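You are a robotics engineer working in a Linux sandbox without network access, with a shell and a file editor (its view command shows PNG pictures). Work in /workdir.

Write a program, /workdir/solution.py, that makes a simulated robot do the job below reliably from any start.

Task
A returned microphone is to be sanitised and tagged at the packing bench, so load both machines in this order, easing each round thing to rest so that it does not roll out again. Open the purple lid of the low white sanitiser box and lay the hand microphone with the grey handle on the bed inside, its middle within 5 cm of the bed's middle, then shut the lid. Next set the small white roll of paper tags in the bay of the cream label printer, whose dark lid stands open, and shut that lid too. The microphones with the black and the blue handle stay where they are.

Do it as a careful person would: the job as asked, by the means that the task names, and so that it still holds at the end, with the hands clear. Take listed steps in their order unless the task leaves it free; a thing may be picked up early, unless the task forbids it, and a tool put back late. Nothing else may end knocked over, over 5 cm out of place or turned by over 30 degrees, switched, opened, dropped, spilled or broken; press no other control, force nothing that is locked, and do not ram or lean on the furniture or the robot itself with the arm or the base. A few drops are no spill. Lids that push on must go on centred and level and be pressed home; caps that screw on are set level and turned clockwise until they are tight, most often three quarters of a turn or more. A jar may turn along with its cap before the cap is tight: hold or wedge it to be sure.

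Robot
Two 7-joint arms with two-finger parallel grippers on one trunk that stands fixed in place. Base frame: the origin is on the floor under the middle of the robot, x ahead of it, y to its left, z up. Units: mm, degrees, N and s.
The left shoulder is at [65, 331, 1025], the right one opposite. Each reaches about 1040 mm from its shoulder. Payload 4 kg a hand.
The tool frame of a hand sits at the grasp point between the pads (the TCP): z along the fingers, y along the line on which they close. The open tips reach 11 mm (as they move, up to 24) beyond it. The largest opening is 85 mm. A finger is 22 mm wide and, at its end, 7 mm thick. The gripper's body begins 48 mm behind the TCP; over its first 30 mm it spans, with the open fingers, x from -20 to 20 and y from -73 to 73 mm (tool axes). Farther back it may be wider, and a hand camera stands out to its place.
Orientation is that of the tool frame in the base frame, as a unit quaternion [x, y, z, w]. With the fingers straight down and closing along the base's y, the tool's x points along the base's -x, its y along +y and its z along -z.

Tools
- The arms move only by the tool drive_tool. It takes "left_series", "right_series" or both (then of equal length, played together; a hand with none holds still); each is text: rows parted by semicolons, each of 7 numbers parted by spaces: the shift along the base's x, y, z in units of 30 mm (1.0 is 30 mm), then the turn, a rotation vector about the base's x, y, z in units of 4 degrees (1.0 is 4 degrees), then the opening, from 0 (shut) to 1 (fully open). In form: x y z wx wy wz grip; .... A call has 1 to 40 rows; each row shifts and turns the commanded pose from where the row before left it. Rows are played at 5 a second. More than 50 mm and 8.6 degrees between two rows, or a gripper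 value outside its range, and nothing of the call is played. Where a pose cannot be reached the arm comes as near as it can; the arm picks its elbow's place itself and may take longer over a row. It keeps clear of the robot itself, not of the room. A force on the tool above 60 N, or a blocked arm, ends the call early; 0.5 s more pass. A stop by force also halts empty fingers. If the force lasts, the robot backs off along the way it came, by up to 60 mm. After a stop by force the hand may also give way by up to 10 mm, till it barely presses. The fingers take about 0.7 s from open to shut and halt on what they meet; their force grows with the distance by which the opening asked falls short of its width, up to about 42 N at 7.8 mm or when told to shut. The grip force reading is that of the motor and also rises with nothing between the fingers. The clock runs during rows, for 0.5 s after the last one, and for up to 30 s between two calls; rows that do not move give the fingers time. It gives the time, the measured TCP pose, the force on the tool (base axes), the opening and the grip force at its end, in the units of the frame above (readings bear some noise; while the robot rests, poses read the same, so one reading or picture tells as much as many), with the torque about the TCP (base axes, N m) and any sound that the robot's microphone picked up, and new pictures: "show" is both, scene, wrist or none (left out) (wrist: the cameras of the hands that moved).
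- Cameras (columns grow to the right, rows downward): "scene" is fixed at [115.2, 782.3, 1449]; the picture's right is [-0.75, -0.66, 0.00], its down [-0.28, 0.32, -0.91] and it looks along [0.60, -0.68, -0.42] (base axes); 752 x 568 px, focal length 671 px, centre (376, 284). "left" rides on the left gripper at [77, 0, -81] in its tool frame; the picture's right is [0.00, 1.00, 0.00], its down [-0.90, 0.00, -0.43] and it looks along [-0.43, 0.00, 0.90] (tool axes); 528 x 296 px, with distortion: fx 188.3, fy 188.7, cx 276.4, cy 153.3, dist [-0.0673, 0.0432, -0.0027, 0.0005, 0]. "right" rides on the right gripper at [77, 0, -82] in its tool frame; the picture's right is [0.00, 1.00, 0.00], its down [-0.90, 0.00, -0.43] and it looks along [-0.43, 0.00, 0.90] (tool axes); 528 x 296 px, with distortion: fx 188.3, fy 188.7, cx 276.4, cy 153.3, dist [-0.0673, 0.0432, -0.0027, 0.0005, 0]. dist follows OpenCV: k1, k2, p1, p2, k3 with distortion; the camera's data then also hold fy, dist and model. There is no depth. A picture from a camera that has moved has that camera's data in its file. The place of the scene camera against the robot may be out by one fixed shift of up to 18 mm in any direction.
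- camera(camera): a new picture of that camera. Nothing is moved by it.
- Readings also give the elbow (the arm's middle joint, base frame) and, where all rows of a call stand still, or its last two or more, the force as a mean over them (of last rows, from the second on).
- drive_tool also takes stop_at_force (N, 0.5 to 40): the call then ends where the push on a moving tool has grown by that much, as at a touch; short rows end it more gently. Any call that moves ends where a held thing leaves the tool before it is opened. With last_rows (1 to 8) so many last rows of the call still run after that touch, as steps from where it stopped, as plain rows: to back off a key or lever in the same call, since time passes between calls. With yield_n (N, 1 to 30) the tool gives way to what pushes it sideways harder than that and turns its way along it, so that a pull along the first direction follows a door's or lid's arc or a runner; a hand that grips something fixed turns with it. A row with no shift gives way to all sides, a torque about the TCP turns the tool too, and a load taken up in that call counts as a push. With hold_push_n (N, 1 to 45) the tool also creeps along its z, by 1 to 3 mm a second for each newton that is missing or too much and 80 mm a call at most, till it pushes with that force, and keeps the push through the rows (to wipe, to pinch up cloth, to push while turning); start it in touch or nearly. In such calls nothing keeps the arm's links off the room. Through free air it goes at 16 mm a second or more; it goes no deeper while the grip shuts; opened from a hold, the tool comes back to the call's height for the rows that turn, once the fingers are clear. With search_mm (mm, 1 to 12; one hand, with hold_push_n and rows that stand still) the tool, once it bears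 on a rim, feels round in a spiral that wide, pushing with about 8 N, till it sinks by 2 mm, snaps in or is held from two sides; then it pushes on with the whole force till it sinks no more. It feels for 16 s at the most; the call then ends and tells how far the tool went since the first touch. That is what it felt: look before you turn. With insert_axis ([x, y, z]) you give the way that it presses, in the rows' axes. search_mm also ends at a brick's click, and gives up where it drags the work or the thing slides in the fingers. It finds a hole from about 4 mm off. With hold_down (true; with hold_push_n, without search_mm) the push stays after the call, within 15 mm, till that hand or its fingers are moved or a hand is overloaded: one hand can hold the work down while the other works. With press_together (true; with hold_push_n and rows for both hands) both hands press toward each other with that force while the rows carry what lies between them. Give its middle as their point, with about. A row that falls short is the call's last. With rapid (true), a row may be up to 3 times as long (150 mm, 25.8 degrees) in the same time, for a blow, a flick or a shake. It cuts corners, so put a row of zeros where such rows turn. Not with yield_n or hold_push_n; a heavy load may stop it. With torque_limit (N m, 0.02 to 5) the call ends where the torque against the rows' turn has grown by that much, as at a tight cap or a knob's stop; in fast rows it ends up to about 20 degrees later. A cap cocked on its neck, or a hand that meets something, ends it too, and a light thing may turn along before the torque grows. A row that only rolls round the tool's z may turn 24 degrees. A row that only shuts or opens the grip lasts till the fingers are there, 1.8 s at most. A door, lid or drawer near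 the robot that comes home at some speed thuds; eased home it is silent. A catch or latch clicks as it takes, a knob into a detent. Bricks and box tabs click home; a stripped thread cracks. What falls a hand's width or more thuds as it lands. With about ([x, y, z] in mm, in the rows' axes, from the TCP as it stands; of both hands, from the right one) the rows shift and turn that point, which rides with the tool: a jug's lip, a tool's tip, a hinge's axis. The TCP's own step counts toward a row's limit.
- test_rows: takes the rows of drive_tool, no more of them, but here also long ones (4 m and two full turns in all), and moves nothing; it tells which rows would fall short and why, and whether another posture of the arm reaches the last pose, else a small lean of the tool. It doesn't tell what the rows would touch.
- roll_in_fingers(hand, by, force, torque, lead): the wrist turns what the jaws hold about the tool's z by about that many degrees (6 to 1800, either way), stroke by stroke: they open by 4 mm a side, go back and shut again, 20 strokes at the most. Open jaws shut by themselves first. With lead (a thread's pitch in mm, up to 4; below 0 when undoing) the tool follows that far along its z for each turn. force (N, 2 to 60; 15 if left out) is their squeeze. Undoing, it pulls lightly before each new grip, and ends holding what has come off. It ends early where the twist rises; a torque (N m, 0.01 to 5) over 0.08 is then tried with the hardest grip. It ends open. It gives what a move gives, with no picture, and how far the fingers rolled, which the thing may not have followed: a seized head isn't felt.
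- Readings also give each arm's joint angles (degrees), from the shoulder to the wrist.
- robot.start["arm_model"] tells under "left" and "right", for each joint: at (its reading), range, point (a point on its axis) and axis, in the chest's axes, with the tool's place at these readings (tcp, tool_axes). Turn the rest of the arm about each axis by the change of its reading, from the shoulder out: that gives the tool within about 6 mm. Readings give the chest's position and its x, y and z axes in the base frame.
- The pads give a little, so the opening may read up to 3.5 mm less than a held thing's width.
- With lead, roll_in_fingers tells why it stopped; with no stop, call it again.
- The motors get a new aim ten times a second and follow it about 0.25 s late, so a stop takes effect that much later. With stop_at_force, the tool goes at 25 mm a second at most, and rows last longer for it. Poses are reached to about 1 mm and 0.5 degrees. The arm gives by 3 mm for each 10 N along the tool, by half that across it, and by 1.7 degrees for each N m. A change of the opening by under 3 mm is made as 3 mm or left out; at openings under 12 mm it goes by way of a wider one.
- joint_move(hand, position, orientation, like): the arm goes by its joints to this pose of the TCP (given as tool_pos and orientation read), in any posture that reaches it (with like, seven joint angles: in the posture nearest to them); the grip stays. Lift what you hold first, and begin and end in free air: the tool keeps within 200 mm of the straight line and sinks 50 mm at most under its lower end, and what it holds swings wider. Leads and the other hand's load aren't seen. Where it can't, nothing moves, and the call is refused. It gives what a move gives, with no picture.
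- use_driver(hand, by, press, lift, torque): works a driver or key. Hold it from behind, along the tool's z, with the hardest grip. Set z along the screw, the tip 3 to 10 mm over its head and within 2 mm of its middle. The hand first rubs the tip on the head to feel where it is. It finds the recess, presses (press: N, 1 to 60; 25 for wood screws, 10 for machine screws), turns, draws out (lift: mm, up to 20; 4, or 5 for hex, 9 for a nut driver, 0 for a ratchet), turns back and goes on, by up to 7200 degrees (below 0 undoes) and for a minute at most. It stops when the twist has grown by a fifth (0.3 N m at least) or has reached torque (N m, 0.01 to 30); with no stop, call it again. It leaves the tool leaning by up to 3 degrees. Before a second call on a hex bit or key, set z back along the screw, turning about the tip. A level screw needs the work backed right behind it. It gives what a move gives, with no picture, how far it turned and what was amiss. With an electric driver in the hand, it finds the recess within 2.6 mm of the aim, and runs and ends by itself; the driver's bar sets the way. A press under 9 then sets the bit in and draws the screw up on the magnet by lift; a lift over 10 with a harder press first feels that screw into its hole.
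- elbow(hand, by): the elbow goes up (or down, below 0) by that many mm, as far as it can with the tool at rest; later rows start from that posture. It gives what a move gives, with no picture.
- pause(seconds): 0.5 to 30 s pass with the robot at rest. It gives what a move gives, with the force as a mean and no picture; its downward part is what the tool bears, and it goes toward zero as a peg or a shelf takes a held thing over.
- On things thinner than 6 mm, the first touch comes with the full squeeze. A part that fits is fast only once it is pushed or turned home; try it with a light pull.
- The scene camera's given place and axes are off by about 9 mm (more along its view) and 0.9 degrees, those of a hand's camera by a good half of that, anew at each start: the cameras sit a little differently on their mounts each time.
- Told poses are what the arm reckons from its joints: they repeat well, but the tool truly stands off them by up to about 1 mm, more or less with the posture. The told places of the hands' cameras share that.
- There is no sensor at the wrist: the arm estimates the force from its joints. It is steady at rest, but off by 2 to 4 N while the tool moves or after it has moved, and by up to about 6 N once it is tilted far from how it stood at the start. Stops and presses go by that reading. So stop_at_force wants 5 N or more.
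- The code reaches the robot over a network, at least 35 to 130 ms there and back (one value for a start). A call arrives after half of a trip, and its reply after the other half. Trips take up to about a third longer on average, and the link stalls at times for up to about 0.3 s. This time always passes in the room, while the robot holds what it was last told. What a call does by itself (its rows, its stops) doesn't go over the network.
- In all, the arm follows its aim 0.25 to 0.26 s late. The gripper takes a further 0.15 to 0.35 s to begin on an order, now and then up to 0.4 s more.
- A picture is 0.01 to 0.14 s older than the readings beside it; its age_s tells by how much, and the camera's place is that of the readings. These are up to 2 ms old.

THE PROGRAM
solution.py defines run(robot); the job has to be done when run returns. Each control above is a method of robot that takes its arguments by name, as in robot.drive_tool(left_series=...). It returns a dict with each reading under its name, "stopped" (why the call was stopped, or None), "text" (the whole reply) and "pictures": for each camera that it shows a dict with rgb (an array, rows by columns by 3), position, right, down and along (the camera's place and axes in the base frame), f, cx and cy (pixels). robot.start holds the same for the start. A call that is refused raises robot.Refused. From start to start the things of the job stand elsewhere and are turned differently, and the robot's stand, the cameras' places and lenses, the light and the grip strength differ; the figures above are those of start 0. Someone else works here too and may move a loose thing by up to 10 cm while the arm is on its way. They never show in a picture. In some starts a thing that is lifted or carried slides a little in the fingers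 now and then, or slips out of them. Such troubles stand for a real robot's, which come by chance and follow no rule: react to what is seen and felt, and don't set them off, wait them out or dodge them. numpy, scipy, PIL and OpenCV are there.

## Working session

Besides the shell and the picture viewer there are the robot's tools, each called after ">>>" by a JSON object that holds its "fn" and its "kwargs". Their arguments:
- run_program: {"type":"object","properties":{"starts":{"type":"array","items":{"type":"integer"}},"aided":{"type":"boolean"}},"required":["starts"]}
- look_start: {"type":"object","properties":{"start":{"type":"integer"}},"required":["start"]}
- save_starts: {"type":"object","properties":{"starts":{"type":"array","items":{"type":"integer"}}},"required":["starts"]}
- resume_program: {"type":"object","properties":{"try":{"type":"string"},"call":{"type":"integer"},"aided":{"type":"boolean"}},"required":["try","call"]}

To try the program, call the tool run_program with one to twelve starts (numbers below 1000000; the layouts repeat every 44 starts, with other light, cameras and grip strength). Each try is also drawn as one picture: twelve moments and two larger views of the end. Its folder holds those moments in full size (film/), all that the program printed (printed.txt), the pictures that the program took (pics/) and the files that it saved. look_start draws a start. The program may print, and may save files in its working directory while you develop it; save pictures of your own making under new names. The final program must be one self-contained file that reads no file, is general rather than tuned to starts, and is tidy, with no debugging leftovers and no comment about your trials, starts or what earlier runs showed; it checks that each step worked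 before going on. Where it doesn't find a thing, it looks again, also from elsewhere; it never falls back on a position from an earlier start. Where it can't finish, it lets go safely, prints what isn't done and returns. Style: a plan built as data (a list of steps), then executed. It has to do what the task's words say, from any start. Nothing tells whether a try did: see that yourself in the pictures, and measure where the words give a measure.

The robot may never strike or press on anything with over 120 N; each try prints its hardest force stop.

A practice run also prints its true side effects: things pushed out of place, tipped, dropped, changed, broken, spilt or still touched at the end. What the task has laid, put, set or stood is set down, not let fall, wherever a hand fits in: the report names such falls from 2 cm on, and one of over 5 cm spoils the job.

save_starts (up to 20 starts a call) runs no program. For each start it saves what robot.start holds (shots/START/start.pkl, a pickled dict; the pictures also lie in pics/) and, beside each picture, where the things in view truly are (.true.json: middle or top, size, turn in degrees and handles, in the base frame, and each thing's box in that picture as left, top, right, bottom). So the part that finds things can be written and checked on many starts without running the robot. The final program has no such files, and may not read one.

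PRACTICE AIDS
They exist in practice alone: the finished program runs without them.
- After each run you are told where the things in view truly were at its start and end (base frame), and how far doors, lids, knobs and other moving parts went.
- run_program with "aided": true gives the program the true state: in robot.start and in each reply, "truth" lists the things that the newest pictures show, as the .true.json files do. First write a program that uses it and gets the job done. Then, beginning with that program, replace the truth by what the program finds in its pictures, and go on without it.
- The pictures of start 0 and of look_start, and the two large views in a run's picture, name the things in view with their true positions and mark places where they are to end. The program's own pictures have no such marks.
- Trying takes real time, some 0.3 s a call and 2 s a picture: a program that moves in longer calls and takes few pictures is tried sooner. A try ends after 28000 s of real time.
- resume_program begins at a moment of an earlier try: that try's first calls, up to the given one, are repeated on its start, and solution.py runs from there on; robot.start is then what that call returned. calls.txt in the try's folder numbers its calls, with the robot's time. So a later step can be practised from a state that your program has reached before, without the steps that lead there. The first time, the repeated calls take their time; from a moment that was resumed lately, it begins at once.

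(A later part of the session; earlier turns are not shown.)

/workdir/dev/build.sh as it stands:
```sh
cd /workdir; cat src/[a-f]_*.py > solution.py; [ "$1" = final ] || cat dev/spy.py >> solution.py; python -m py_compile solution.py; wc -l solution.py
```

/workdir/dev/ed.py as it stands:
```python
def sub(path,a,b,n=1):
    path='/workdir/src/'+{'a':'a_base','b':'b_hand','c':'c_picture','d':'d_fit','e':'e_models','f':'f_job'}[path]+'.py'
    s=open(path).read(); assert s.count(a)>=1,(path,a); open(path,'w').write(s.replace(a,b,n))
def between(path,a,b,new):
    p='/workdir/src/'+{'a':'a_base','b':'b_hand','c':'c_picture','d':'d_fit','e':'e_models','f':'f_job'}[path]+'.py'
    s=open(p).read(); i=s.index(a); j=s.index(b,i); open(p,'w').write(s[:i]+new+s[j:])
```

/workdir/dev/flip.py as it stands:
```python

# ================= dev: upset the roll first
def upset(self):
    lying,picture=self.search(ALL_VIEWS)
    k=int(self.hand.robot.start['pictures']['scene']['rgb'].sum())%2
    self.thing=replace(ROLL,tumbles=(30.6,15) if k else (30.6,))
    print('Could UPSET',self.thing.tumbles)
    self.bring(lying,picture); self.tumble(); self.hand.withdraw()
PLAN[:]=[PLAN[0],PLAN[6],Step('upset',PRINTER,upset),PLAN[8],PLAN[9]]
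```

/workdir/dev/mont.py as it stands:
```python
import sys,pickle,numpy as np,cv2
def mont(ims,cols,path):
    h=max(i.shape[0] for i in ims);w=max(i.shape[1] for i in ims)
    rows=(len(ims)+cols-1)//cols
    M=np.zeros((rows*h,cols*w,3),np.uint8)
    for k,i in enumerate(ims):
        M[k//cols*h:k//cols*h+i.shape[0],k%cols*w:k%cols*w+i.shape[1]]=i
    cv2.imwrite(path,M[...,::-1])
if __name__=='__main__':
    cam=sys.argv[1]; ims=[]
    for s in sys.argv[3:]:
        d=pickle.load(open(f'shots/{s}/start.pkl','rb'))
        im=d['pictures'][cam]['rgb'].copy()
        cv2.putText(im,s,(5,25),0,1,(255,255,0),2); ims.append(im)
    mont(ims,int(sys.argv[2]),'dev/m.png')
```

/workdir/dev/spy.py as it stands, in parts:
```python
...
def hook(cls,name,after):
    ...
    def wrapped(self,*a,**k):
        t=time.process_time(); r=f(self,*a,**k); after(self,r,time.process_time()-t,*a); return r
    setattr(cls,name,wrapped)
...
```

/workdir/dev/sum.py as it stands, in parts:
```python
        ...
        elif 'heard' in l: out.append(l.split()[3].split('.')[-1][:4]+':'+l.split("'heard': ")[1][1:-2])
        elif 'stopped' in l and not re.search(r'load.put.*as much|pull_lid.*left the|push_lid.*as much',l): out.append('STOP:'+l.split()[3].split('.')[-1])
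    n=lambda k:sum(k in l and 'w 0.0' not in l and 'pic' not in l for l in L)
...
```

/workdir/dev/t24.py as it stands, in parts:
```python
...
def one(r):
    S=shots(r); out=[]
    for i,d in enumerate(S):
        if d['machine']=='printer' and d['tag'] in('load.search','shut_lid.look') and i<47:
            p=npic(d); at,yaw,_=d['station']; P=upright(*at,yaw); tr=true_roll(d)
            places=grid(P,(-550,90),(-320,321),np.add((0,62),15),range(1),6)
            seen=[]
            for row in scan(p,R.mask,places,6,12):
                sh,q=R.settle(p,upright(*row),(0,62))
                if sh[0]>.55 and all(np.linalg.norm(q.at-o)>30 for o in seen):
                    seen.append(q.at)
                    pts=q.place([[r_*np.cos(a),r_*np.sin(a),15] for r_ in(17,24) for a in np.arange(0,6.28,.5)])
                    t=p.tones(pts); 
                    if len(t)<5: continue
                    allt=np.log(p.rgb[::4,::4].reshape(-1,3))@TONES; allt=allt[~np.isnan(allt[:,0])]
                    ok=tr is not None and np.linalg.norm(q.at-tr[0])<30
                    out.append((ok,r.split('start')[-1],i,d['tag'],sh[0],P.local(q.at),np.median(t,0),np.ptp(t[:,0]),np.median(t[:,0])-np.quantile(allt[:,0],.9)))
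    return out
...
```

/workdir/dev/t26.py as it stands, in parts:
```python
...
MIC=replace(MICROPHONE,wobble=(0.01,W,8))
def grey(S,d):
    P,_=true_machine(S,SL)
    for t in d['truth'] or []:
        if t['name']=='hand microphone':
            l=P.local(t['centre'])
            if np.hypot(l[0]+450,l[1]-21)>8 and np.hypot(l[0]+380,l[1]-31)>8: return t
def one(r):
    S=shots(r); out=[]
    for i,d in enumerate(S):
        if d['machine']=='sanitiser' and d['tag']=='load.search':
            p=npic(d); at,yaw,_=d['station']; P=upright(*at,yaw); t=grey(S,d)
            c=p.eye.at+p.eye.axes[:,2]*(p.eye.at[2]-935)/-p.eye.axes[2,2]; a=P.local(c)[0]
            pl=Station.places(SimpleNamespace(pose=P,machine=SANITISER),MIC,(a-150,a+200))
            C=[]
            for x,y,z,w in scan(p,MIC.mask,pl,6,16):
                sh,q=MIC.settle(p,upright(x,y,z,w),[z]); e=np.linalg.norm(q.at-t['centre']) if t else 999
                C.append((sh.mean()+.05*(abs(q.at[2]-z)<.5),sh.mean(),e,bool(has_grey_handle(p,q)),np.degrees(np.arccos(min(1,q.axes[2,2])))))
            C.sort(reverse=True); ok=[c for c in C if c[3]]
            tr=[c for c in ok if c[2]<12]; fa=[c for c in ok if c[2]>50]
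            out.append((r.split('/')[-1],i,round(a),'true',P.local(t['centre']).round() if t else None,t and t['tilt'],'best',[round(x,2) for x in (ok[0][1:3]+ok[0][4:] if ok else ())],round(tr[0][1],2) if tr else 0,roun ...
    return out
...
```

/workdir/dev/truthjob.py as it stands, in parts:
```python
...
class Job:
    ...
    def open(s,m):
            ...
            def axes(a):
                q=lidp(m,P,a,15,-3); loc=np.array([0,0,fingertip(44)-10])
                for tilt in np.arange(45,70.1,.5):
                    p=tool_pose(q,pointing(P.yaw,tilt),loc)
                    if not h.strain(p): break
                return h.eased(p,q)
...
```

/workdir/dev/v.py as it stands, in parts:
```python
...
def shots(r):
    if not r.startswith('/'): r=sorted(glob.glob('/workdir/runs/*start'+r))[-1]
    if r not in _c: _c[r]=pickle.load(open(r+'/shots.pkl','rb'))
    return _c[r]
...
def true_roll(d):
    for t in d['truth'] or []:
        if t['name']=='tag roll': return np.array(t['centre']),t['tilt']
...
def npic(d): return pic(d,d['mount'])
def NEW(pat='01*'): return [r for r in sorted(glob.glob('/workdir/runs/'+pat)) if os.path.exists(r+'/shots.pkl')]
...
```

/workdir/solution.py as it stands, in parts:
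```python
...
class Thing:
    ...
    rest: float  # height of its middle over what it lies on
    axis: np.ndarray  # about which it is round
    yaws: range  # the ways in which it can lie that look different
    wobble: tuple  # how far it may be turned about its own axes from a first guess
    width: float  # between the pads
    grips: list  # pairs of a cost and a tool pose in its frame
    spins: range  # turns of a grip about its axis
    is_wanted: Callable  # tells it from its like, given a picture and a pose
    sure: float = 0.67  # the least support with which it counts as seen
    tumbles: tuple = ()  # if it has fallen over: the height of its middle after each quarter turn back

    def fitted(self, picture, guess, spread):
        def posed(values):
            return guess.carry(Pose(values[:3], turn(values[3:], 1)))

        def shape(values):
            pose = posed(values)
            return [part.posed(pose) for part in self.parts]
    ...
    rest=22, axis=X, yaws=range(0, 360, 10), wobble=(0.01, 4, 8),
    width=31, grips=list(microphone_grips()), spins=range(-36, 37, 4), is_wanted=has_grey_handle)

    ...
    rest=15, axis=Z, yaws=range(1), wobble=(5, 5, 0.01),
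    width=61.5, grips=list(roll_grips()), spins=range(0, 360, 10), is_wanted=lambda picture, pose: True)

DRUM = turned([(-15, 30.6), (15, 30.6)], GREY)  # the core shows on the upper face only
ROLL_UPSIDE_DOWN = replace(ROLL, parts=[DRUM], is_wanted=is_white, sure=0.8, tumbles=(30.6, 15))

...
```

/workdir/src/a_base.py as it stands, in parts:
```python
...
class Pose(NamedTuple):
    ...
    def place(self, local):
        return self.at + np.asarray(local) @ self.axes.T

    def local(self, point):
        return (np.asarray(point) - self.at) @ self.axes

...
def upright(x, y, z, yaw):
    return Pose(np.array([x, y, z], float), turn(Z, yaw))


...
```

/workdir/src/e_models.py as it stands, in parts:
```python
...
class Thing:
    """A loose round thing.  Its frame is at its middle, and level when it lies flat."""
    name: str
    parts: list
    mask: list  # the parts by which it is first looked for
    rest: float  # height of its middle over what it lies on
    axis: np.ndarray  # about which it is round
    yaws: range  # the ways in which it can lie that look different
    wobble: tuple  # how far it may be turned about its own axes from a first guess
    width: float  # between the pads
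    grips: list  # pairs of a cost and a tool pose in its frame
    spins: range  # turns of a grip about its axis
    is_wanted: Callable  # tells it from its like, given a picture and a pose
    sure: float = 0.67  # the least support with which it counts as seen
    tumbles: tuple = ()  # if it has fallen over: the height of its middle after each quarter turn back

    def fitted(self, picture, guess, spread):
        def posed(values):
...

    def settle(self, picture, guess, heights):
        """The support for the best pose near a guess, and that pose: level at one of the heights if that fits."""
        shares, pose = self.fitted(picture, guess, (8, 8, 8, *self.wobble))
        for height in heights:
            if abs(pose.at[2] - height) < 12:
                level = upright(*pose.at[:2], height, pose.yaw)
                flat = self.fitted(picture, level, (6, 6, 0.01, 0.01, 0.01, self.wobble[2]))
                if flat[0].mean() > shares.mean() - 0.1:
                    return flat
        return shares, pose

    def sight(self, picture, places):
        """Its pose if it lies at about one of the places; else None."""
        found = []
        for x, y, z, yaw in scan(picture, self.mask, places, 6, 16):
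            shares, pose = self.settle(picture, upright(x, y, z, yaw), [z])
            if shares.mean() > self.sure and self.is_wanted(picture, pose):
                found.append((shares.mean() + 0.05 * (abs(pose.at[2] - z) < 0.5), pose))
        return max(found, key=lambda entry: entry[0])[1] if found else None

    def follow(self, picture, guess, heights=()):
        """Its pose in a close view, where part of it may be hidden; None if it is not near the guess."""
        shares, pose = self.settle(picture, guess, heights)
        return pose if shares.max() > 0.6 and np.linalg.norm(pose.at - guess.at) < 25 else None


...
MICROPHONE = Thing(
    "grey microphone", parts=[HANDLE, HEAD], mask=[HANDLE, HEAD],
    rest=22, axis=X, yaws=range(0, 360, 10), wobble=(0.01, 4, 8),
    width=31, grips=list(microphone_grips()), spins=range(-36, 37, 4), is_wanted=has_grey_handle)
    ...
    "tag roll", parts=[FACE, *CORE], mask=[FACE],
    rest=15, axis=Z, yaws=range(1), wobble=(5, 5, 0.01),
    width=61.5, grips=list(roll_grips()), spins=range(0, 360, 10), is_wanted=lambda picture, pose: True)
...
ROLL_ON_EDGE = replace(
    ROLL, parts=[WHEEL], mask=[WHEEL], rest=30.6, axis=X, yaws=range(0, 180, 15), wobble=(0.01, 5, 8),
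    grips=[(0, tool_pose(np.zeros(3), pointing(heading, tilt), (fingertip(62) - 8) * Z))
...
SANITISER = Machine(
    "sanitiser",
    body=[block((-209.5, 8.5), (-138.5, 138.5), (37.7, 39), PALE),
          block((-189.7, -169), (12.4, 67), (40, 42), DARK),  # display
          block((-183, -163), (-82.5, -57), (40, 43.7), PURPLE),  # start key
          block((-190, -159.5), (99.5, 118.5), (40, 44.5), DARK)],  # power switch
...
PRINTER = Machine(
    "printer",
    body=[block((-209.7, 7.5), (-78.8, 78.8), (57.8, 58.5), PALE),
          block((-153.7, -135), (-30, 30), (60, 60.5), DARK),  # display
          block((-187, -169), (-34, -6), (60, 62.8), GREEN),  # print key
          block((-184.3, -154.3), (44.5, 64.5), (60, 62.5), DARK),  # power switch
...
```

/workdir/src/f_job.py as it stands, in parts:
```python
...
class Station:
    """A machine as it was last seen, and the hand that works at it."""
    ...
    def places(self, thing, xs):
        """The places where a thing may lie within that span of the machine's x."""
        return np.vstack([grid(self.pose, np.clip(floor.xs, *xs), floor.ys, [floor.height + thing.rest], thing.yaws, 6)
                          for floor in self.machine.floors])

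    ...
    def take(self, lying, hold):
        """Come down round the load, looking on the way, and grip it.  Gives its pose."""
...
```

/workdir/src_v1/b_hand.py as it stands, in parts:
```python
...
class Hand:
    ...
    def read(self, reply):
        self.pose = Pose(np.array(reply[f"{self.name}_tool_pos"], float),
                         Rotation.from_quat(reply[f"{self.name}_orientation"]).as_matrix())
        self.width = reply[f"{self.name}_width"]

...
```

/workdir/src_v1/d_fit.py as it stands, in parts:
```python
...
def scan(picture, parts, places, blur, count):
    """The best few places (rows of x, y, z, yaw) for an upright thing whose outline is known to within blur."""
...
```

```bash
cd /workdir/dev && cat > t30.py <<'EOF'
from v import *
from multiprocessing import Pool
src=open('t26.py').read(); exec(src[src.index('def grey'):src.index('def one')])
def one(r):
    S=shots(r); out=[]; rng=np.random.default_rng(0)
    for i,d in enumerate(S):
        if d['machine']=='sanitiser' and d['tag'] in('load.put','load.take.follow'):
            p=npic(d); t=grey(S,d)
            if not t or t['tilt']>45: continue
            g=upright(*(t['centre']+rng.normal(0,1.5,3)),t['yaw']+rng.normal(0,1)); row=[]
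            for W in 4,8,15:
                M=replace(MICROPHONE,wobble=(0.01,W,8))
                sh,q=M.settle(p,g,[] if d['tag']=='load.put' else [902,942])
                row+=[sh.max(),np.linalg.norm(q.at-t['centre']),np.degrees(np.arccos(min(1,q.axes[2,2])))]
            out.append((d['tag'],r[-8:],i,t['tilt'],np.array(row)))
    return out
with Pool(2) as p: A=sum(p.map(one,NEW('01[0-5]*'),1),[])
for tag in 'load.put','load.take.follow':
    B=[a for a in A if a[0]==tag]; R=np.array([a[4] for a in B]); T=np.array([a[3] for a in B])
    for k in range(3):
        e=abs(R[:,3*k+2]-T); print(tag,len(B),k,'pos',np.quantile(R[:,3*k+1],[.5,.9,1]),'tilt',np.quantile(e,[.5,.9,1]))
for a in A:
    if a[0]=='load.put' and (a[3]>3 or a[4][8]>5): print(*a)
EOF
python t30.py
```

```text
load.put 38 0 pos [ 2.1  5.6 11.2] tilt [25.9 30.4 40.9]
load.put 38 1 pos [ 2.1  6.5 12.4] tilt [25.5 30.  40.9]
load.put 38 2 pos [ 2.3  7.1 12.5] tilt [25.3 30.  40.9]
load.take.follow 124 0 pos [ 1.4  5.9 26.5] tilt [ 1.   6.5 32. ]
load.take.follow 124 1 pos [ 1.4  6.1 11.9] tilt [ 1.   5.1 32. ]
load.take.follow 124 2 pos [ 1.4  7.1 15.5] tilt [ 1.  5. 32.]
load.put _start89 10 28 [0.9 1.2 1.  0.9 1.2 1.1 0.9 1.1 1.1]
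load.put _start91 10 27 [0.9 3.4 0.3 1.  5.  1.2 0.9 5.3 1.5]
load.put _start93 12 13 [1.  3.8 1.4 1.  3.8 1.4 1.  4.7 2.6]
load.put start100 10 28 [1.  1.5 1.1 1.  1.5 1.  1.  1.5 1. ]
load.put start101 15 15 [1.  1.  0.2 1.  1.5 0.7 1.  1.8 1.1]
load.put _start90 13 40 [0.9 0.8 1.5 0.9 0.9 1.5 0.9 0.8 1.5]
load.put _start92 10 21 [1.  7.2 7.  1.  6.8 7.6 1.  6.4 8.2]
load.put _start94 13 28 [1.  1.2 1.3 1.  1.3 1.4 1.  1.3 1.4]
load.put _start95 10 26 [1.  1.5 1.  1.  1.5 1.  1.  1.5 1. ]
load.put _start96 14 14 [1.  1.9 3.3 1.  1.8 3.4 1.  1.8 3.4]
load.put _start97 10 29 [0.9 2.9 1.1 0.9 2.7 1.1 0.9 2.7 1.3]
load.put _start98 10 28 [0.9 1.8 1.6 0.9 1.8 1.6 0.9 1.8 1.6]
load.put _start99 10 27 [1.  2.2 1.  1.  2.2 0.9 1.  2.2 1. ]
load.put start102 10 29 [1.  1.2 0.9 1.  1.2 0.9 1.  1.1 0.9]
load.put start103 10 29 [1.  0.2 0.6 1.  0.2 0.6 1.  0.2 0.6]
load.put start104 10 24 [1.  1.8 0.1 1.  3.3 1.7 0.9 7.4 7.4]
load.put start105 10 21 [ 1.   4.6  1.5  0.9  8.8 14.3  0.9  8.1 15.3]
load.put start106 10 21 [1.  0.8 1.1 1.  0.8 1.2 1.  0.8 1.2]
load.put start107 10 32 [1.  1.5 2.1 1.  1.8 2.8 1.  1.7 2.7]
load.put start108 10 21 [1.  2.6 0.3 1.  1.7 0.9 1.  2.6 0.3]
load.put start109 13 28 [1.  2.1 0.9 1.  2.1 0.9 1.  2.1 0.9]
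load.put start110 10 27 [0.9 1.9 1.3 1.  1.5 1.9 1.  1.5 1.9]
load.put start111 10 28 [1.  2.4 1.1 1.  2.3 1.  1.  2.4 1. ]
load.put start112 10 21 [1.  2.4 1.2 1.  2.4 1.2 1.  2.4 1.2]
load.put start113 15 24 [0.8 5.1 2.4 0.8 5.  2.5 0.9 4.8 2.7]
load.put start114 10 29 [1.  1.2 1.9 1.  1.2 1.9 1.  1.1 2. ]
load.put start115 10 28 [1.  2.5 1.  1.  2.6 1.  1.  2.6 1. ]
load.put start116 10 35 [1.  2.6 0.8 1.  2.7 0.8 1.  2.7 0.8]
load.put start117 10 20 [0.9 6.8 7.5 0.9 7.2 7.7 0.9 7.  7.7]
load.put start118 10 28 [1.  2.6 1.8 1.  2.6 1.8 1.  2.6 1.8]
load.put start119 10 32 [0.9 1.3 0.3 0.9 1.3 0.3 0.9 1.3 0.3]
load.put start120 10 20 [1.  6.4 6.9 1.  6.4 7.2 1.  7.5 6.1]
load.put start121 13 41 [0.9 2.4 0.1 0.9 2.3 0.1 0.9 2.4 0.1]
load.put start122 14 7 [ 1.  11.2  0.1  0.9 12.4  3.4  0.9 12.5  3.8]
load.put start125 18 5 [1.  1.6 7.5 1.  1.6 7.6 1.  1.6 7.5]
load.put start126 17 9 [1.  5.3 3.6 1.  5.2 3.8 1.  4.8 4.7]
load.put start128 23 4 [1.  1.2 2.9 1.  1.2 2.9 1.  1.2 2.9]
load.put start129 25 14 [0.9 4.1 5.  0.9 4.1 5.  0.9 4.1 5. ]
```

```bash
cd /workdir && cat > /tmp/e.py <<'EOF'
exec(open('dev/ed.py').read())
sub('e','''    def settle(self, picture, guess, heights):
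        """The support for the best pose near a guess, and that pose: level at one of the heights if that fits."""
        shares, pose = self.fitted(picture, guess, (8, 8, 8, *self.wobble))
''','''    def settle(self, picture, guess, heights, lean):
        """The support for the best pose near a guess, and that pose: level at one of the heights if that fits."""
        spread = np.where(self.axis, 0.01, (lean, lean, 8))  # a turn about its own axis does not show
        shares, pose = self.fitted(picture, guess, (8, 8, 8, *spread))
''')
sub('e','0.01, self.wobble[2]))','0.01, spread[2]))')
sub('e','''    wobble: tuple  # how far it may be turned about its own axes from a first guess
''','')
sub('e','''            shares, pose = self.settle(picture, upright(x, y, z, yaw), [z])
            if shares.mean() > self.sure and self.is_wanted(picture, pose):
                found.append((shares.mean() + 0.05 * (abs(pose.at[2] - z) < 0.5), pose))
''','''            shares, pose = self.settle(picture, upright(x, y, z, yaw), [z], lean=15)
            score = shares.mean() - 0.05 * (abs(pose.at[2] - z) > 0.5)  # it is likelier to lie level
            if score > self.sure and self.is_wanted(picture, pose):
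                found.append((score, pose))
''')
sub('e','self.settle(picture, guess, heights)\n','self.settle(picture, guess, heights, lean=4)\n')
sub('e',' wobble=(0.01, 4, 8),','')
sub('e',' wobble=(5, 5, 0.01),','')
sub('e',' wobble=(0.01, 5, 8),','')
EOF
python /tmp/e.py; grep -n wobble src/*; sed -i 's/t=time.process_time(); r=f(self,\*a,\*\*k)/t=time.process_time(); r=f(self,*a,**k)/' dev/spy.py
cd dev; cat > t31.py <<'EOF'
from v import *
from multiprocessing import Pool
from types import SimpleNamespace
src=open('t26.py').read(); exec(src[src.index('def grey'):src.index('def one')])
def one(r):
    S=shots(r); out=[]
    for i,d in enumerate(S):
        if not d['station']: continue
        M=SANITISER if d['machine']=='sanitiser' else PRINTER
        lid='shut_lid.look' in d['tag']
        if not(lid or (M is PRINTER and 'search' in d['tag'])) or i>50: continue
        p=npic(d); at,yaw,_=d['station']; P=upright(*at,yaw)
        if M is SANITISER: t=grey(S,d); t=t and (np.array(t['centre']),0)
        else: t=true_roll(d)
        c=p.eye.at+p.eye.axes[:,2]*(p.eye.at[2]-935)/-p.eye.axes[2,2]; a=P.local(c)[0]
        xs=(-260,0) if lid else (a-150,a+200)
        for k,T in enumerate((M.load,*M.upsets)):
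            if k and (lid or r[14:17] not in('015','019','018')): continue
            pl=Station.places(SimpleNamespace(pose=P,machine=M),T,xs); C=[]
            for x,y,z,w in scan(p,T.mask,pl,6,16):
                sh,q=T.settle(p,upright(x,y,z,w),[z],15)
                e=np.linalg.norm(q.at-(t[0] if t else P.place(M.seat+T.rest*Z)))
                if T.is_wanted(p,q): C.append((sh.mean()-.05*(abs(q.at[2]-z)>.5),e,P.local(q.at).round()))
            C.sort(key=lambda c:-c[0])
            out.append((M.name,lid,k,r[14:],i,t and t[1],C))
    return out
with Pool(2) as p: A=sum(p.map(one,NEW('01[14589]*'),1),[])
pickle.dump(A,open('c31.pkl','wb'))
for key in sorted({a[:3] for a in A}):
    B=[a for a in A if a[:3]==key]; print(key,len(B))
    F=sorted([(round(c[0],2),a[3],a[4],c[2].tolist()) for a in B for c in [c for c in a[6] if c[1]>45][:1]])[-4:]
    print('  false',F)
    ok=lambda tilt:tilt is not None and [tilt<45,tilt>135,45<=tilt<=135][key[2]]
    T=sorted([(round(a[6][0][0],2),round(a[6][0][1]),a[3],a[4]) for a in B if a[6] and a[6][0][1]<45 and ok(a[5]) and a[6][0][0]>.6])
    print('  true',len(T),T[:4],'worst err',sorted(T,key=lambda t:-t[1])[:4])
    print('  wrong way',sorted([(round(a[6][0][0],2),a[5],a[3],a[4]) for a in B if a[6] and a[6][0][1]<45 and a[5] is not None and not ok(a[5]) and (key[2]==0 or a[5]>45)])[-3:])
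EOF
time python t31.py | sed 's/np.float64//g'
```

```text
('printer', False, 0) 225
  false [((0.57), '011_start97', 21, [-239.0, 5.0, 15.0]), ((0.57), '015_start129', 48, [11.0, 226.0, 15.0]), ((0.61), '015_start124', 43, [9.0, 226.0, 15.0]), ((0.62), '015_start124', 50, [9.0, 227.0, 15.0])]
  true 98 [((0.87), 5, '015_start126', 32), ((0.89), 1, '011_start95', 25), ((0.89), 2, '015_start128', 42), ((0.9), 1, '011_start94', 28)] worst err [((0.87), 5, '015_start126', 32), ((0.96), 4, '014_start113', 26), ((0.96), 4, '019_start113', 5), ((0.99), 4, '019_start93', 5)]
  wrong way [((0.33), 180, '019_start93', 21), ((0.33), 180, '019_start94', 24), ((0.33), 180, '019_start94', 25)]
('printer', False, 1) 180
  false [((0.47), '015_start124', 37, [-187.0, 23.0, 15.0]), ((0.47), '019_start91', 12, [-189.0, 21.0, 15.0]), ((0.47), '019_start92', 22, [-188.0, 22.0, 15.0]), ((0.48), '019_start100', 14, [-203.0, 42.0, 74.0])]
  true 39 [((0.84), 2, '019_start93', 13), ((0.87), 3, '019_start93', 21), ((0.9), 3, '019_start93', 14), ((0.93), 1, '015_start129', 39)] worst err [((1.0), 5, '019_start113', 15), ((0.95), 4, '019_start93', 20), ((1.0), 4, '019_start113', 14), ((0.87), 3, '019_start93', 21)]
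  wrong way [((0.33), 90, '019_start100', 9), ((0.33), 90, '019_start92', 9)]
('printer', False, 2) 180
  false [((0.74), '019_start92', 11, [-9.0, 64.0, 31.0]), ((0.74), '019_start93', 10, [-11.0, -65.0, 31.0]), ((0.75), '015_start124', 36, [-8.0, 64.0, 31.0]), ((0.75), '019_start92', 21, [-9.0, 64.0, 31.0])]
  true 9 [((0.92), 1, '019_start92', 9), ((0.93), 1, '019_start92', 15), ((0.93), 1, '019_start94', 14), ((0.96), 1, '019_start94', 9)] worst err [((1.0), 2, '019_start94', 15), ((0.92), 1, '019_start92', 9), ((0.93), 1, '019_start92', 15), ((0.93), 1, '019_start94', 14)]
  wrong way [((0.89), 180, '019_start91', 14), ((0.89), 180, '019_start91', 15), ((0.92), 180, '019_start113', 14)]
('printer', True, 0) 81
  false [((0.49), '014_start116', 28, [-195.0, -16.0, 86.0]), ((0.5), '014_start120', 27, [-145.0, -253.0, 15.0]), ((0.51), '014_start118', 27, [-179.0, 63.0, 15.0]), ((0.54), '011_start97', 27, [-241.0, -1.0, 11.0])]
  true 34 [((0.78), 2, '014_start114', 27), ((0.79), 1, '015_start122', 35), ((0.8), 3, '011_start96', 31), ((0.82), 2, '011_start92', 27)] worst err [((0.8), 3, '011_start96', 31), ((0.88), 3, '011_start96', 30), ((0.9), 3, '014_start113', 32), ((0.92), 3, '011_start101', 40)]
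  wrong way []
('sanitiser', True, 0) 87
  false [((0.58), '011_start97', 12, [-73.0, 39.0, 22.0]), ((0.58), '014_start121', 16, [-84.0, 39.0, 22.0]), ((0.58), '015_start123', 15, [-62.0, -39.0, 22.0]), ((0.59), '011_start95', 13, [-83.0, 39.0, 22.0])]
  true 54 [((0.6), 40, '011_start101', 19), ((0.63), 15, '015_start127', 12), ((0.64), 3, '011_start90', 16), ((0.64), 4, '014_start113', 18)] worst err [((0.6), 40, '011_start101', 19), ((0.63), 15, '015_start127', 12), ((0.72), 9, '014_start112', 12), ((0.66), 8, '011_start101', 26)]
  wrong way []
real	7m46.708s
user	14m44.670s
sys	0m2.990s
```

```bash
cd /workdir && cat > /tmp/e.py <<'EOF'
exec(open('dev/ed.py').read())
sub('e','''    sure: float = 0.67  # the least support with which it counts as seen
''','''    sure: float  # the least support with which it counts as seen
''')
sub('e','spins=range(-36, 37, 4), is_wanted=has_grey_handle)','spins=range(-36, 37, 4), is_wanted=has_grey_handle, sure=0.67)')
sub('e','is_wanted=lambda picture, pose: True)','is_wanted=lambda picture, pose: True, sure=0.72)')
sub('e','is_wanted=is_white, sure=0.8, ','is_wanted=is_white, ')
EOF
python /tmp/e.py; sh dev/build.sh final; awk 'length>120{print FILENAME": "FNR": "length}' solution.py; python -m pyflakes solution.py 2>&1 | head; sed -n '/^class Thing/,/^class Floor/p' solution.py; sh dev/build.sh; cat dev/flip.py >> solution.py; sed -i 's/lying,picture=self.search(ALL_VIEWS)$/lying,picture=self.search(ALL_VIEWS,self.machine.upsets)\n    if self.thing.tumbles: return/' solution.py
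```

```text
1051 solution.py
solution.py: 855: 122
solution.py: 886: 121
python3.13: No module named pyflakes
class Thing:
    """A loose round thing.  Its frame is at its middle, and level when it lies flat."""
    name: str
    parts: list
    mask: list  # the parts by which it is first looked for
    rest: float  # height of its middle over what it lies on
    axis: np.ndarray  # about which it is round
    yaws: range  # the ways in which it can lie that look different
    width: float  # between the pads
    grips: list  # pairs of a cost and a tool pose in its frame
    spins: range  # turns of a grip about its axis
    is_wanted: Callable  # tells it from its like, given a picture and a pose
    sure: float  # the least support with which it counts as seen
    tumbles: tuple = ()  # if it has fallen over: the height of its middle after each quarter turn back

    def fitted(self, picture, guess, spread):
        def posed(values):
            return guess.carry(Pose(values[:3], turn(values[3:], 1)))

        def shape(values):
            pose = posed(values)
            return [part.posed(pose) for part in self.parts]

        reach = np.clip(spread[0] * picture.scale(guess.at), 4, 20).round()
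        values = fit(shape, np.zeros(6), np.array(spread, float), [picture], (reach, reach // 2 + 2, 3, 2))
        return support(shape(values), picture), posed(values)

    def settle(self, picture, guess, heights, lean):
        """The support for the best pose near a guess, and that pose: level at one of the heights if that fits."""
        spread = np.where(self.axis, 0.01, (lean, lean, 8))  # a turn about its own axis does not show
        shares, pose = self.fitted(picture, guess, (8, 8, 8, *spread))
        for height in heights:
            if abs(pose.at[2] - height) < 12:
                level = upright(*pose.at[:2], height, pose.yaw)
                flat = self.fitted(picture, level, (6, 6, 0.01, 0.01, 0.01, spread[2]))
                if flat[0].mean() > shares.mean() - 0.1:
                    return flat
        return shares, pose

    def sight(self, picture, places):
        """Its pose if it lies at about one of the places; else None."""
        found = []
        for x, y, z, yaw in scan(picture, self.mask, places, 6, 16):
            shares, pose = self.settle(picture, upright(x, y, z, yaw), [z], lean=15)
            score = shares.mean() - 0.05 * (abs(pose.at[2] - z) > 0.5)  # it is likelier to lie level
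            if score > self.sure and self.is_wanted(picture, pose):
                found.append((score, pose))
        return max(found, key=lambda entry: entry[0])[1] if found else None

    def follow(self, picture, guess, heights=()):
        """Its pose in a close view, where part of it may be hidden; None if it is not near the guess."""
        shares, pose = self.settle(picture, guess, heights, lean=4)
        return pose if shares.max() > 0.6 and np.linalg.norm(pose.at - guess.at) < 25 else None


def has_grey_handle(picture, pose):
    """The grey handle is nearly as light as the head and of much the same hue."""
    handle, head = (picture.tones(pose.place(list(product(np.linspace(*span, 6), ys, [z]))))
                    for span, ys, z in [((-60, 20), range(-6, 7, 3), 8), ((46, 66), range(-10, 11, 5), 17)])
    if min(len(handle), len(head)) < 10:
        return False
    change = handle - np.median(head, axis=0)
    return np.quantile(change[:, 0], 0.2) > -0.33 and -0.22 < np.median(change[:, 1]) < -0.02


def is_white(picture, pose):
    """Nothing else in the picture is much lighter than the roll."""
    own = picture.tones(pose.place(list(product((-11, 0, 11), repeat=3))))[:, 0]
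    lightest = np.nanquantile(np.log(picture.rgb) @ TONES[:, 0], 0.9)
    return len(own) > 9 and np.median(own) > lightest - 0.12


def microphone_grips():
    """Across the handle, best next to the head and with the fingertips well past its axis."""
    for heading, lean, back, depth in product((180, 0), range(0, 41, 8), (0, 20, 40), (15, 13, 11, 9, 6)):
        slant = np.radians(lean)
        along = 26 - back - FINGER_HALF_WIDTH / np.cos(slant) - 16 * np.tan(slant)
        cost = 15 - depth + back / 4 + (heading == 0)
        yield cost, tool_pose(along * X, pointing(heading, lean), (fingertip(31) - depth) * Z)


def roll_grips():
    """Across the roll, with the fingertips high enough to clear the rim of the bay."""
    for tilt in range(20, 51, 3):
        slant = np.radians(tilt)
        depth = (13 - FINGER_HALF_WIDTH * np.sin(slant)) / np.cos(slant)
        yield 0, tool_pose(7 * Z, pointing(0, tilt), (fingertip(62) - depth) * Z)


LYING = Pose(np.zeros(3), turn(Y, 86.2))  # the microphone rests on its head and its tail
HANDLE = turned([(-77.2, 10.1), (31, 15.7)], GREY).posed(LYING)
HEAD = turned([(30, 17.4), (38, 22.6), (70.8, 22.6), (76.7, 16)], GREY).posed(LYING)
MICROPHONE = Thing(
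    "grey microphone", parts=[HANDLE, HEAD], mask=[HANDLE, HEAD],
    rest=22, axis=X, yaws=range(0, 360, 10),
    width=31, grips=list(microphone_grips()), spins=range(-36, 37, 4), is_wanted=has_grey_handle, sure=0.67)

FACE = turned([(15, 30.6)], GREY)
CORE = [turned([(15, 11.9)], BROWN), turned([(15, 8.9)], -np.array(BROWN))]
ROLL = Thing(
    "tag roll", parts=[FACE, *CORE], mask=[FACE],
    rest=15, axis=Z, yaws=range(1),
    width=61.5, grips=list(roll_grips()), spins=range(0, 360, 10), is_wanted=lambda picture, pose: True, sure=0.72)

DRUM = turned([(-15, 30.6), (15, 30.6)], GREY)  # the core shows on the upper face only
ROLL_UPSIDE_DOWN = replace(ROLL, parts=[DRUM], is_wanted=is_white, tumbles=(30.6, 15))

WHEEL = DRUM.posed(Pose(np.zeros(3), turn(Y, 90)))
ROLL_ON_EDGE = replace(
    ROLL, parts=[WHEEL], mask=[WHEEL], rest=30.6, axis=X, yaws=range(0, 180, 15),
    grips=[(0, tool_pose(np.zeros(3), pointing(heading, tilt), (fingertip(62) - 8) * Z))
           for heading, tilt in product((0, 180), (0, 15, 30))],
    spins=range(-30, 31, 10), is_wanted=is_white, sure=0.85, tumbles=(15,))


class Floor(NamedTuple):
1130 solution.py
```

>>> {"fn": "run_program", "kwargs": {"starts": [93,96,140], "aided": true}}

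```text
start 93: the program ran to its end; ended at 111 s after 69 calls; force stops 0; side effects: tag roll was dropped, not set down; picture: runs/020_start93/film.png
truly, at the start (base frame, mm): microphone sanitiser lid middle [367.0, 876.0, 966.0], turned to -0.0 degrees (shut 0.0, open 100.0); hand microphone middle [227.0, 686.0, 902.0], turned -44.0 degrees; tag roll middle [430.0, 346.0, 895.0], turned 34.0 degrees; label printer roll bay top [764.0, 509.0, 942.0], turned -45.0 degrees; label printer lid middle [825.0, 570.0, 992.0], turned to 100.0 degrees (shut 0.0, open 100.0); field recorder  switch middle [360.0, 515.0, 919.0], turned to -7.0 degrees (shut -7.0, open 7.0); field recorder record key middle [410.0, 474.0, 917.0], slid to -0.0 (shut 0.0, open 3.0); field recorder battery lid middle [465.0, 568.0, 936.0], turned to -0.0 degrees (shut 0.0, open 100.0); battery pack middle [325.0, 382.0, 890.0], turned -35.0 degrees; battery pack middle [248.0, 460.0, 890.0], turned -45.0 degrees; field recorder middle [450.0, 550.0, 904.0], turned -41.0 degrees; microphone sanitiser start key middle [336.0, 746.0, 922.0], slid to -0.0 (shut 0.0, open 3.0); label printer power switch middle [640.0, 463.0, 944.0], turned to -7.0 degrees (shut -7.0, open 7.0); uncrimped badge middle [587.0, 134.0, 883.0], turned -45.0 degrees; hand microphone middle [120.0, 672.0, 902.0], turned -40.0 degrees; hand microphone middle [77.0, 616.0, 902.0], turned -35.0 degrees
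truly, at the end (base frame, mm): microphone sanitiser lid middle [367.0, 876.0, 966.0], turned to -0.0 degrees (shut 0.0, open 100.0); hand microphone middle [227.0, 686.0, 902.0], turned -44.0 degrees; tag roll middle [392.0, 275.0, 895.0], turned 34.0 degrees; label printer roll bay top [764.0, 509.0, 942.0], turned -45.0 degrees; label printer lid middle [825.0, 570.0, 992.0], turned to 100.0 degrees (shut 0.0, open 100.0); battery pack middle [325.0, 382.0, 890.0], turned -35.0 degrees; field recorder record key middle [410.0, 474.0, 917.0], slid to -0.0 (shut 0.0, open 3.0); uncrimped badge middle [587.0, 134.0, 883.0], turned -45.0 degrees; field recorder  switch middle [360.0, 515.0, 919.0], turned to -7.0 degrees (shut -7.0, open 7.0); label printer power switch middle [640.0, 463.0, 944.0], turned to -7.0 degrees (shut -7.0, open 7.0); label printer print key middle [686.0, 403.0, 942.0], slid to -0.0 (shut 0.0, open 3.0); battery pack middle [248.0, 460.0, 890.0], turned -45.0 degrees; field recorder battery lid middle [465.0, 568.0, 936.0], turned to -0.0 degrees (shut 0.0, open 100.0); uncrimped badge middle [636.0, 85.0, 883.0], turned -45.0 degrees; field recorder middle [450.0, 550.0, 904.0], turned -41.0 degrees; badge press lever middle [833.0, 239.0, 1120.0], turned to -42.0 degrees (shut -42.0, open 0.0)
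truly, parts that move: microphone sanitiser lid turns from 0 (shut) to 100 (open) degrees: -0 at the start, -0 to -0 on the way, -0 at the end; label printer lid turns from 0 (shut) to 100 (open) degrees: 100 at the start, 100 to 100 on the way, 100 at the end; field recorder  switch turns from -7 (shut) to 7 (open) degrees: -7 at the start, -7 to -7 on the way, -7 at the end; field recorder record key slides from 0 (shut) to 3 (open) mm: -0 at the start, -0 to -0 on the way, -0 at the end; field recorder battery lid turns from 0 (shut) to 100 (open) degrees: -0 at the start, -0 to -0 on the way, -0 at the end; microphone sanitiser start key slides from 0 (shut) to 3 (open) mm: -0 at the start, -0 to -0 on the way, -0 at the end; label printer power switch turns from -7 (shut) to 7 (open) degrees: -7 at the start, -7 to -7 on the way, -7 at the end; label printer print key slides from 0 (shut) to 3 (open) mm: -0 at the start, -0 to -0 on the way, -0 at the end
Could UPSET (30.6,)
Could not upset: it slipped out of the left hand.
Could UPSET (30.6,)
Could not upset: it slipped out of the left hand.
Could UPSET (30.6,)
Could not upset: the tag roll is no longer where it was seen.
Not done: upset; see that the tag roll lies the right way up; set the tag roll in the bay.

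start 96: the program ran to its end; ended at 329 s after 168 calls; force stops 0; side effects: none; picture: runs/020_start96/film.png
truly, at the start (base frame, mm): microphone sanitiser lid middle [367.0, 876.0, 966.0], turned to -0.0 degrees (shut 0.0, open 100.0); hand microphone middle [162.0, 729.0, 902.0], turned -45.0 degrees; tag roll middle [532.0, 234.0, 895.0], turned -159.0 degrees; label printer roll bay top [764.0, 509.0, 942.0], turned -45.0 degrees; label printer lid middle [825.0, 570.0, 992.0], turned to 100.0 degrees (shut 0.0, open 100.0); field recorder  switch middle [360.0, 516.0, 919.0], turned to -7.0 degrees (shut -7.0, open 7.0); field recorder record key middle [410.0, 474.0, 917.0], slid to -0.0 (shut 0.0, open 3.0); battery pack middle [325.0, 382.0, 890.0], turned -35.0 degrees; battery pack middle [247.0, 460.0, 890.0], turned -45.0 degrees; field recorder battery lid middle [465.0, 568.0, 936.0], turned to -0.0 degrees (shut 0.0, open 100.0); field recorder middle [449.0, 550.0, 904.0], turned -41.0 degrees; uncrimped badge middle [587.0, 134.0, 883.0], turned -45.0 degrees; uncrimped badge middle [636.0, 85.0, 883.0], turned -45.0 degrees; label printer power switch middle [640.0, 463.0, 944.0], turned to -7.0 degrees (shut -7.0, open 7.0); microphone sanitiser start key middle [336.0, 746.0, 922.0], slid to -0.0 (shut 0.0, open 3.0); uncrimped badge middle [686.0, 35.0, 883.0], turned -45.0 degrees
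truly, at the end (base frame, mm): microphone sanitiser lid middle [367.0, 876.0, 966.0], turned to -0.0 degrees (shut 0.0, open 100.0); hand microphone middle [162.0, 729.0, 902.0], turned -45.0 degrees; tag roll middle [762.0, 510.0, 957.0], turned -152.0 degrees; label printer roll bay top [764.0, 509.0, 942.0], turned -45.0 degrees; label printer lid middle [825.0, 570.0, 992.0], turned to 100.0 degrees (shut 0.0, open 100.0); label printer print key middle [686.0, 403.0, 942.0], slid to -0.0 (shut 0.0, open 3.0); label printer power switch middle [640.0, 463.0, 944.0], turned to -7.0 degrees (shut -7.0, open 7.0); label printer middle [700.0, 445.0, 914.0], turned -45.0 degrees; badge press lever middle [833.0, 239.0, 1120.0], turned to -42.0 degrees (shut -42.0, open 0.0); field recorder battery lid middle [465.0, 568.0, 936.0], turned to -0.0 degrees (shut 0.0, open 100.0); badge press middle [873.0, 279.0, 955.0], turned -45.0 degrees; label printer cord middle [884.0, 612.0, 927.0]; pack charger bay contact middle [644.0, 707.0, 916.0], slid to -0.0 (shut 0.0, open 7.0); field recorder middle [449.0, 550.0, 904.0], turned -41.0 degrees; field recorder record key middle [410.0, 474.0, 917.0], slid to -0.0 (shut 0.0, open 3.0); label printer plug middle [935.0, 652.0, 1051.0], turned -45.0 degrees
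truly, parts that move: microphone sanitiser lid turns from 0 (shut) to 100 (open) degrees: -0 at the start, -0 to -0 on the way, -0 at the end; label printer lid turns from 0 (shut) to 100 (open) degrees: 100 at the start, 100 to 100 on the way, 100 at the end; field recorder  switch turns from -7 (shut) to 7 (open) degrees: -7 at the start, -7 to -7 on the way, -7 at the end; field recorder record key slides from 0 (shut) to 3 (open) mm: -0 at the start, -0 to -0 on the way, -0 at the end; field recorder battery lid turns from 0 (shut) to 100 (open) degrees: -0 at the start, -0 to -0 on the way, -0 at the end; label printer power switch turns from -7 (shut) to 7 (open) degrees: -7 at the start, -7 to -7 on the way, -7 at the end; microphone sanitiser start key slides from 0 (shut) to 3 (open) mm: -0 at the start, -0 to -0 on the way, -0 at the end; label printer print key slides from 0 (shut) to 3 (open) mm: -0 at the start, -0 to -0 on the way, -0 at the end
Could UPSET (30.6,)
Both machines are loaded and shut.

start 140: the program ran to its end; ended at 354 s after 182 calls; force stops 0; side effects: none; picture: runs/020_start140/film.png
truly, at the start (base frame, mm): microphone sanitiser lid middle [367.0, 876.0, 966.0], turned to -0.0 degrees (shut 0.0, open 100.0); hand microphone middle [162.0, 729.0, 902.0], turned -45.0 degrees; tag roll middle [533.0, 234.0, 895.0], turned -159.0 degrees; label printer roll bay top [764.0, 509.0, 942.0], turned -45.0 degrees; label printer lid middle [825.0, 570.0, 992.0], turned to 100.0 degrees (shut 0.0, open 100.0); field recorder  switch middle [360.0, 515.0, 919.0], turned to -7.0 degrees (shut -7.0, open 7.0); field recorder record key middle [410.0, 474.0, 917.0], slid to -0.0 (shut 0.0, open 3.0);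 battery pack middle [248.0, 460.0, 890.0], turned -45.0 degrees; battery pack middle [325.0, 382.0, 890.0], turned -35.0 degrees; field recorder battery lid middle [465.0, 568.0, 936.0], turned to -0.0 degrees (shut 0.0, open 100.0); field recorder middle [450.0, 550.0, 904.0], turned -41.0 degrees; uncrimped badge middle [587.0, 134.0, 883.0], turned -45.0 degrees; uncrimped badge middle [636.0, 85.0, 883.0], turned -45.0 degrees; uncrimped badge middle [686.0, 35.0, 883.0], turned -45.0 degrees; hand microphone middle [77.0, 616.0, 902.0], turned -35.0 degrees; hand microphone middle [120.0, 672.0, 902.0], turned -40.0 degrees
truly, at the end (base frame, mm): microphone sanitiser lid middle [367.0, 876.0, 966.0], turned to -0.0 degrees (shut 0.0, open 100.0); hand microphone middle [162.0, 729.0, 902.0], turned -45.0 degrees; tag roll middle [763.0, 509.0, 957.0], turned -115.0 degrees; label printer roll bay top [764.0, 509.0, 942.0], turned -45.0 degrees; label printer lid middle [825.0, 570.0, 992.0], turned to 100.0 degrees (shut 0.0, open 100.0); label printer print key middle [686.0, 403.0, 942.0], slid to -0.0 (shut 0.0, open 3.0); label printer power switch middle [640.0, 463.0, 944.0], turned to -7.0 degrees (shut -7.0, open 7.0); label printer middle [700.0, 445.0, 914.0], turned -45.0 degrees; badge press lever middle [833.0, 239.0, 1120.0], turned to -42.0 degrees (shut -42.0, open 0.0); badge press middle [873.0, 279.0, 955.0], turned -45.0 degrees; field recorder battery lid middle [465.0, 568.0, 936.0], turned to -0.0 degrees (shut 0.0, open 100.0); label printer cord middle [884.0, 611.0, 927.0]; pack charger bay contact middle [644.0, 707.0, 916.0], slid to -0.0 (shut 0.0, open 7.0); field recorder middle [450.0, 550.0, 904.0], turned -41.0 degrees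; field recorder record key middle [410.0, 474.0, 917.0], slid to -0.0 (shut 0.0, open 3.0); label printer plug middle [935.0, 652.0, 1051.0], turned -45.0 degrees
truly, parts that move: microphone sanitiser lid turns from 0 (shut) to 100 (open) degrees: -0 at the start, -0 to -0 on the way, -0 at the end; label printer lid turns from 0 (shut) to 100 (open) degrees: 100 at the start, 100 to 100 on the way, 100 at the end; field recorder  switch turns from -7 (shut) to 7 (open) degrees: -7 at the start, -7 to -7 on the way, -7 at the end; field recorder record key slides from 0 (shut) to 3 (open) mm: -0 at the start, -0 to -0 on the way, -0 at the end; field recorder battery lid turns from 0 (shut) to 100 (open) degrees: -0 at the start, -0 to -0 on the way, -0 at the end; label printer power switch turns from -7 (shut) to 7 (open) degrees: -7 at the start, -7 to -7 on the way, -7 at the end; label printer print key slides from 0 (shut) to 3 (open) mm: -0 at the start, -0 to -0 on the way, -0 at the end; badge press lever turns from -42 (shut) to 0 (open) degrees: -42 at the start, -42 to -42 on the way, -42 at the end
Could UPSET (30.6,)
Could not upset: the fingers met something on the way down.
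Could UPSET (30.6,)
Both machines are loaded and shut.
```

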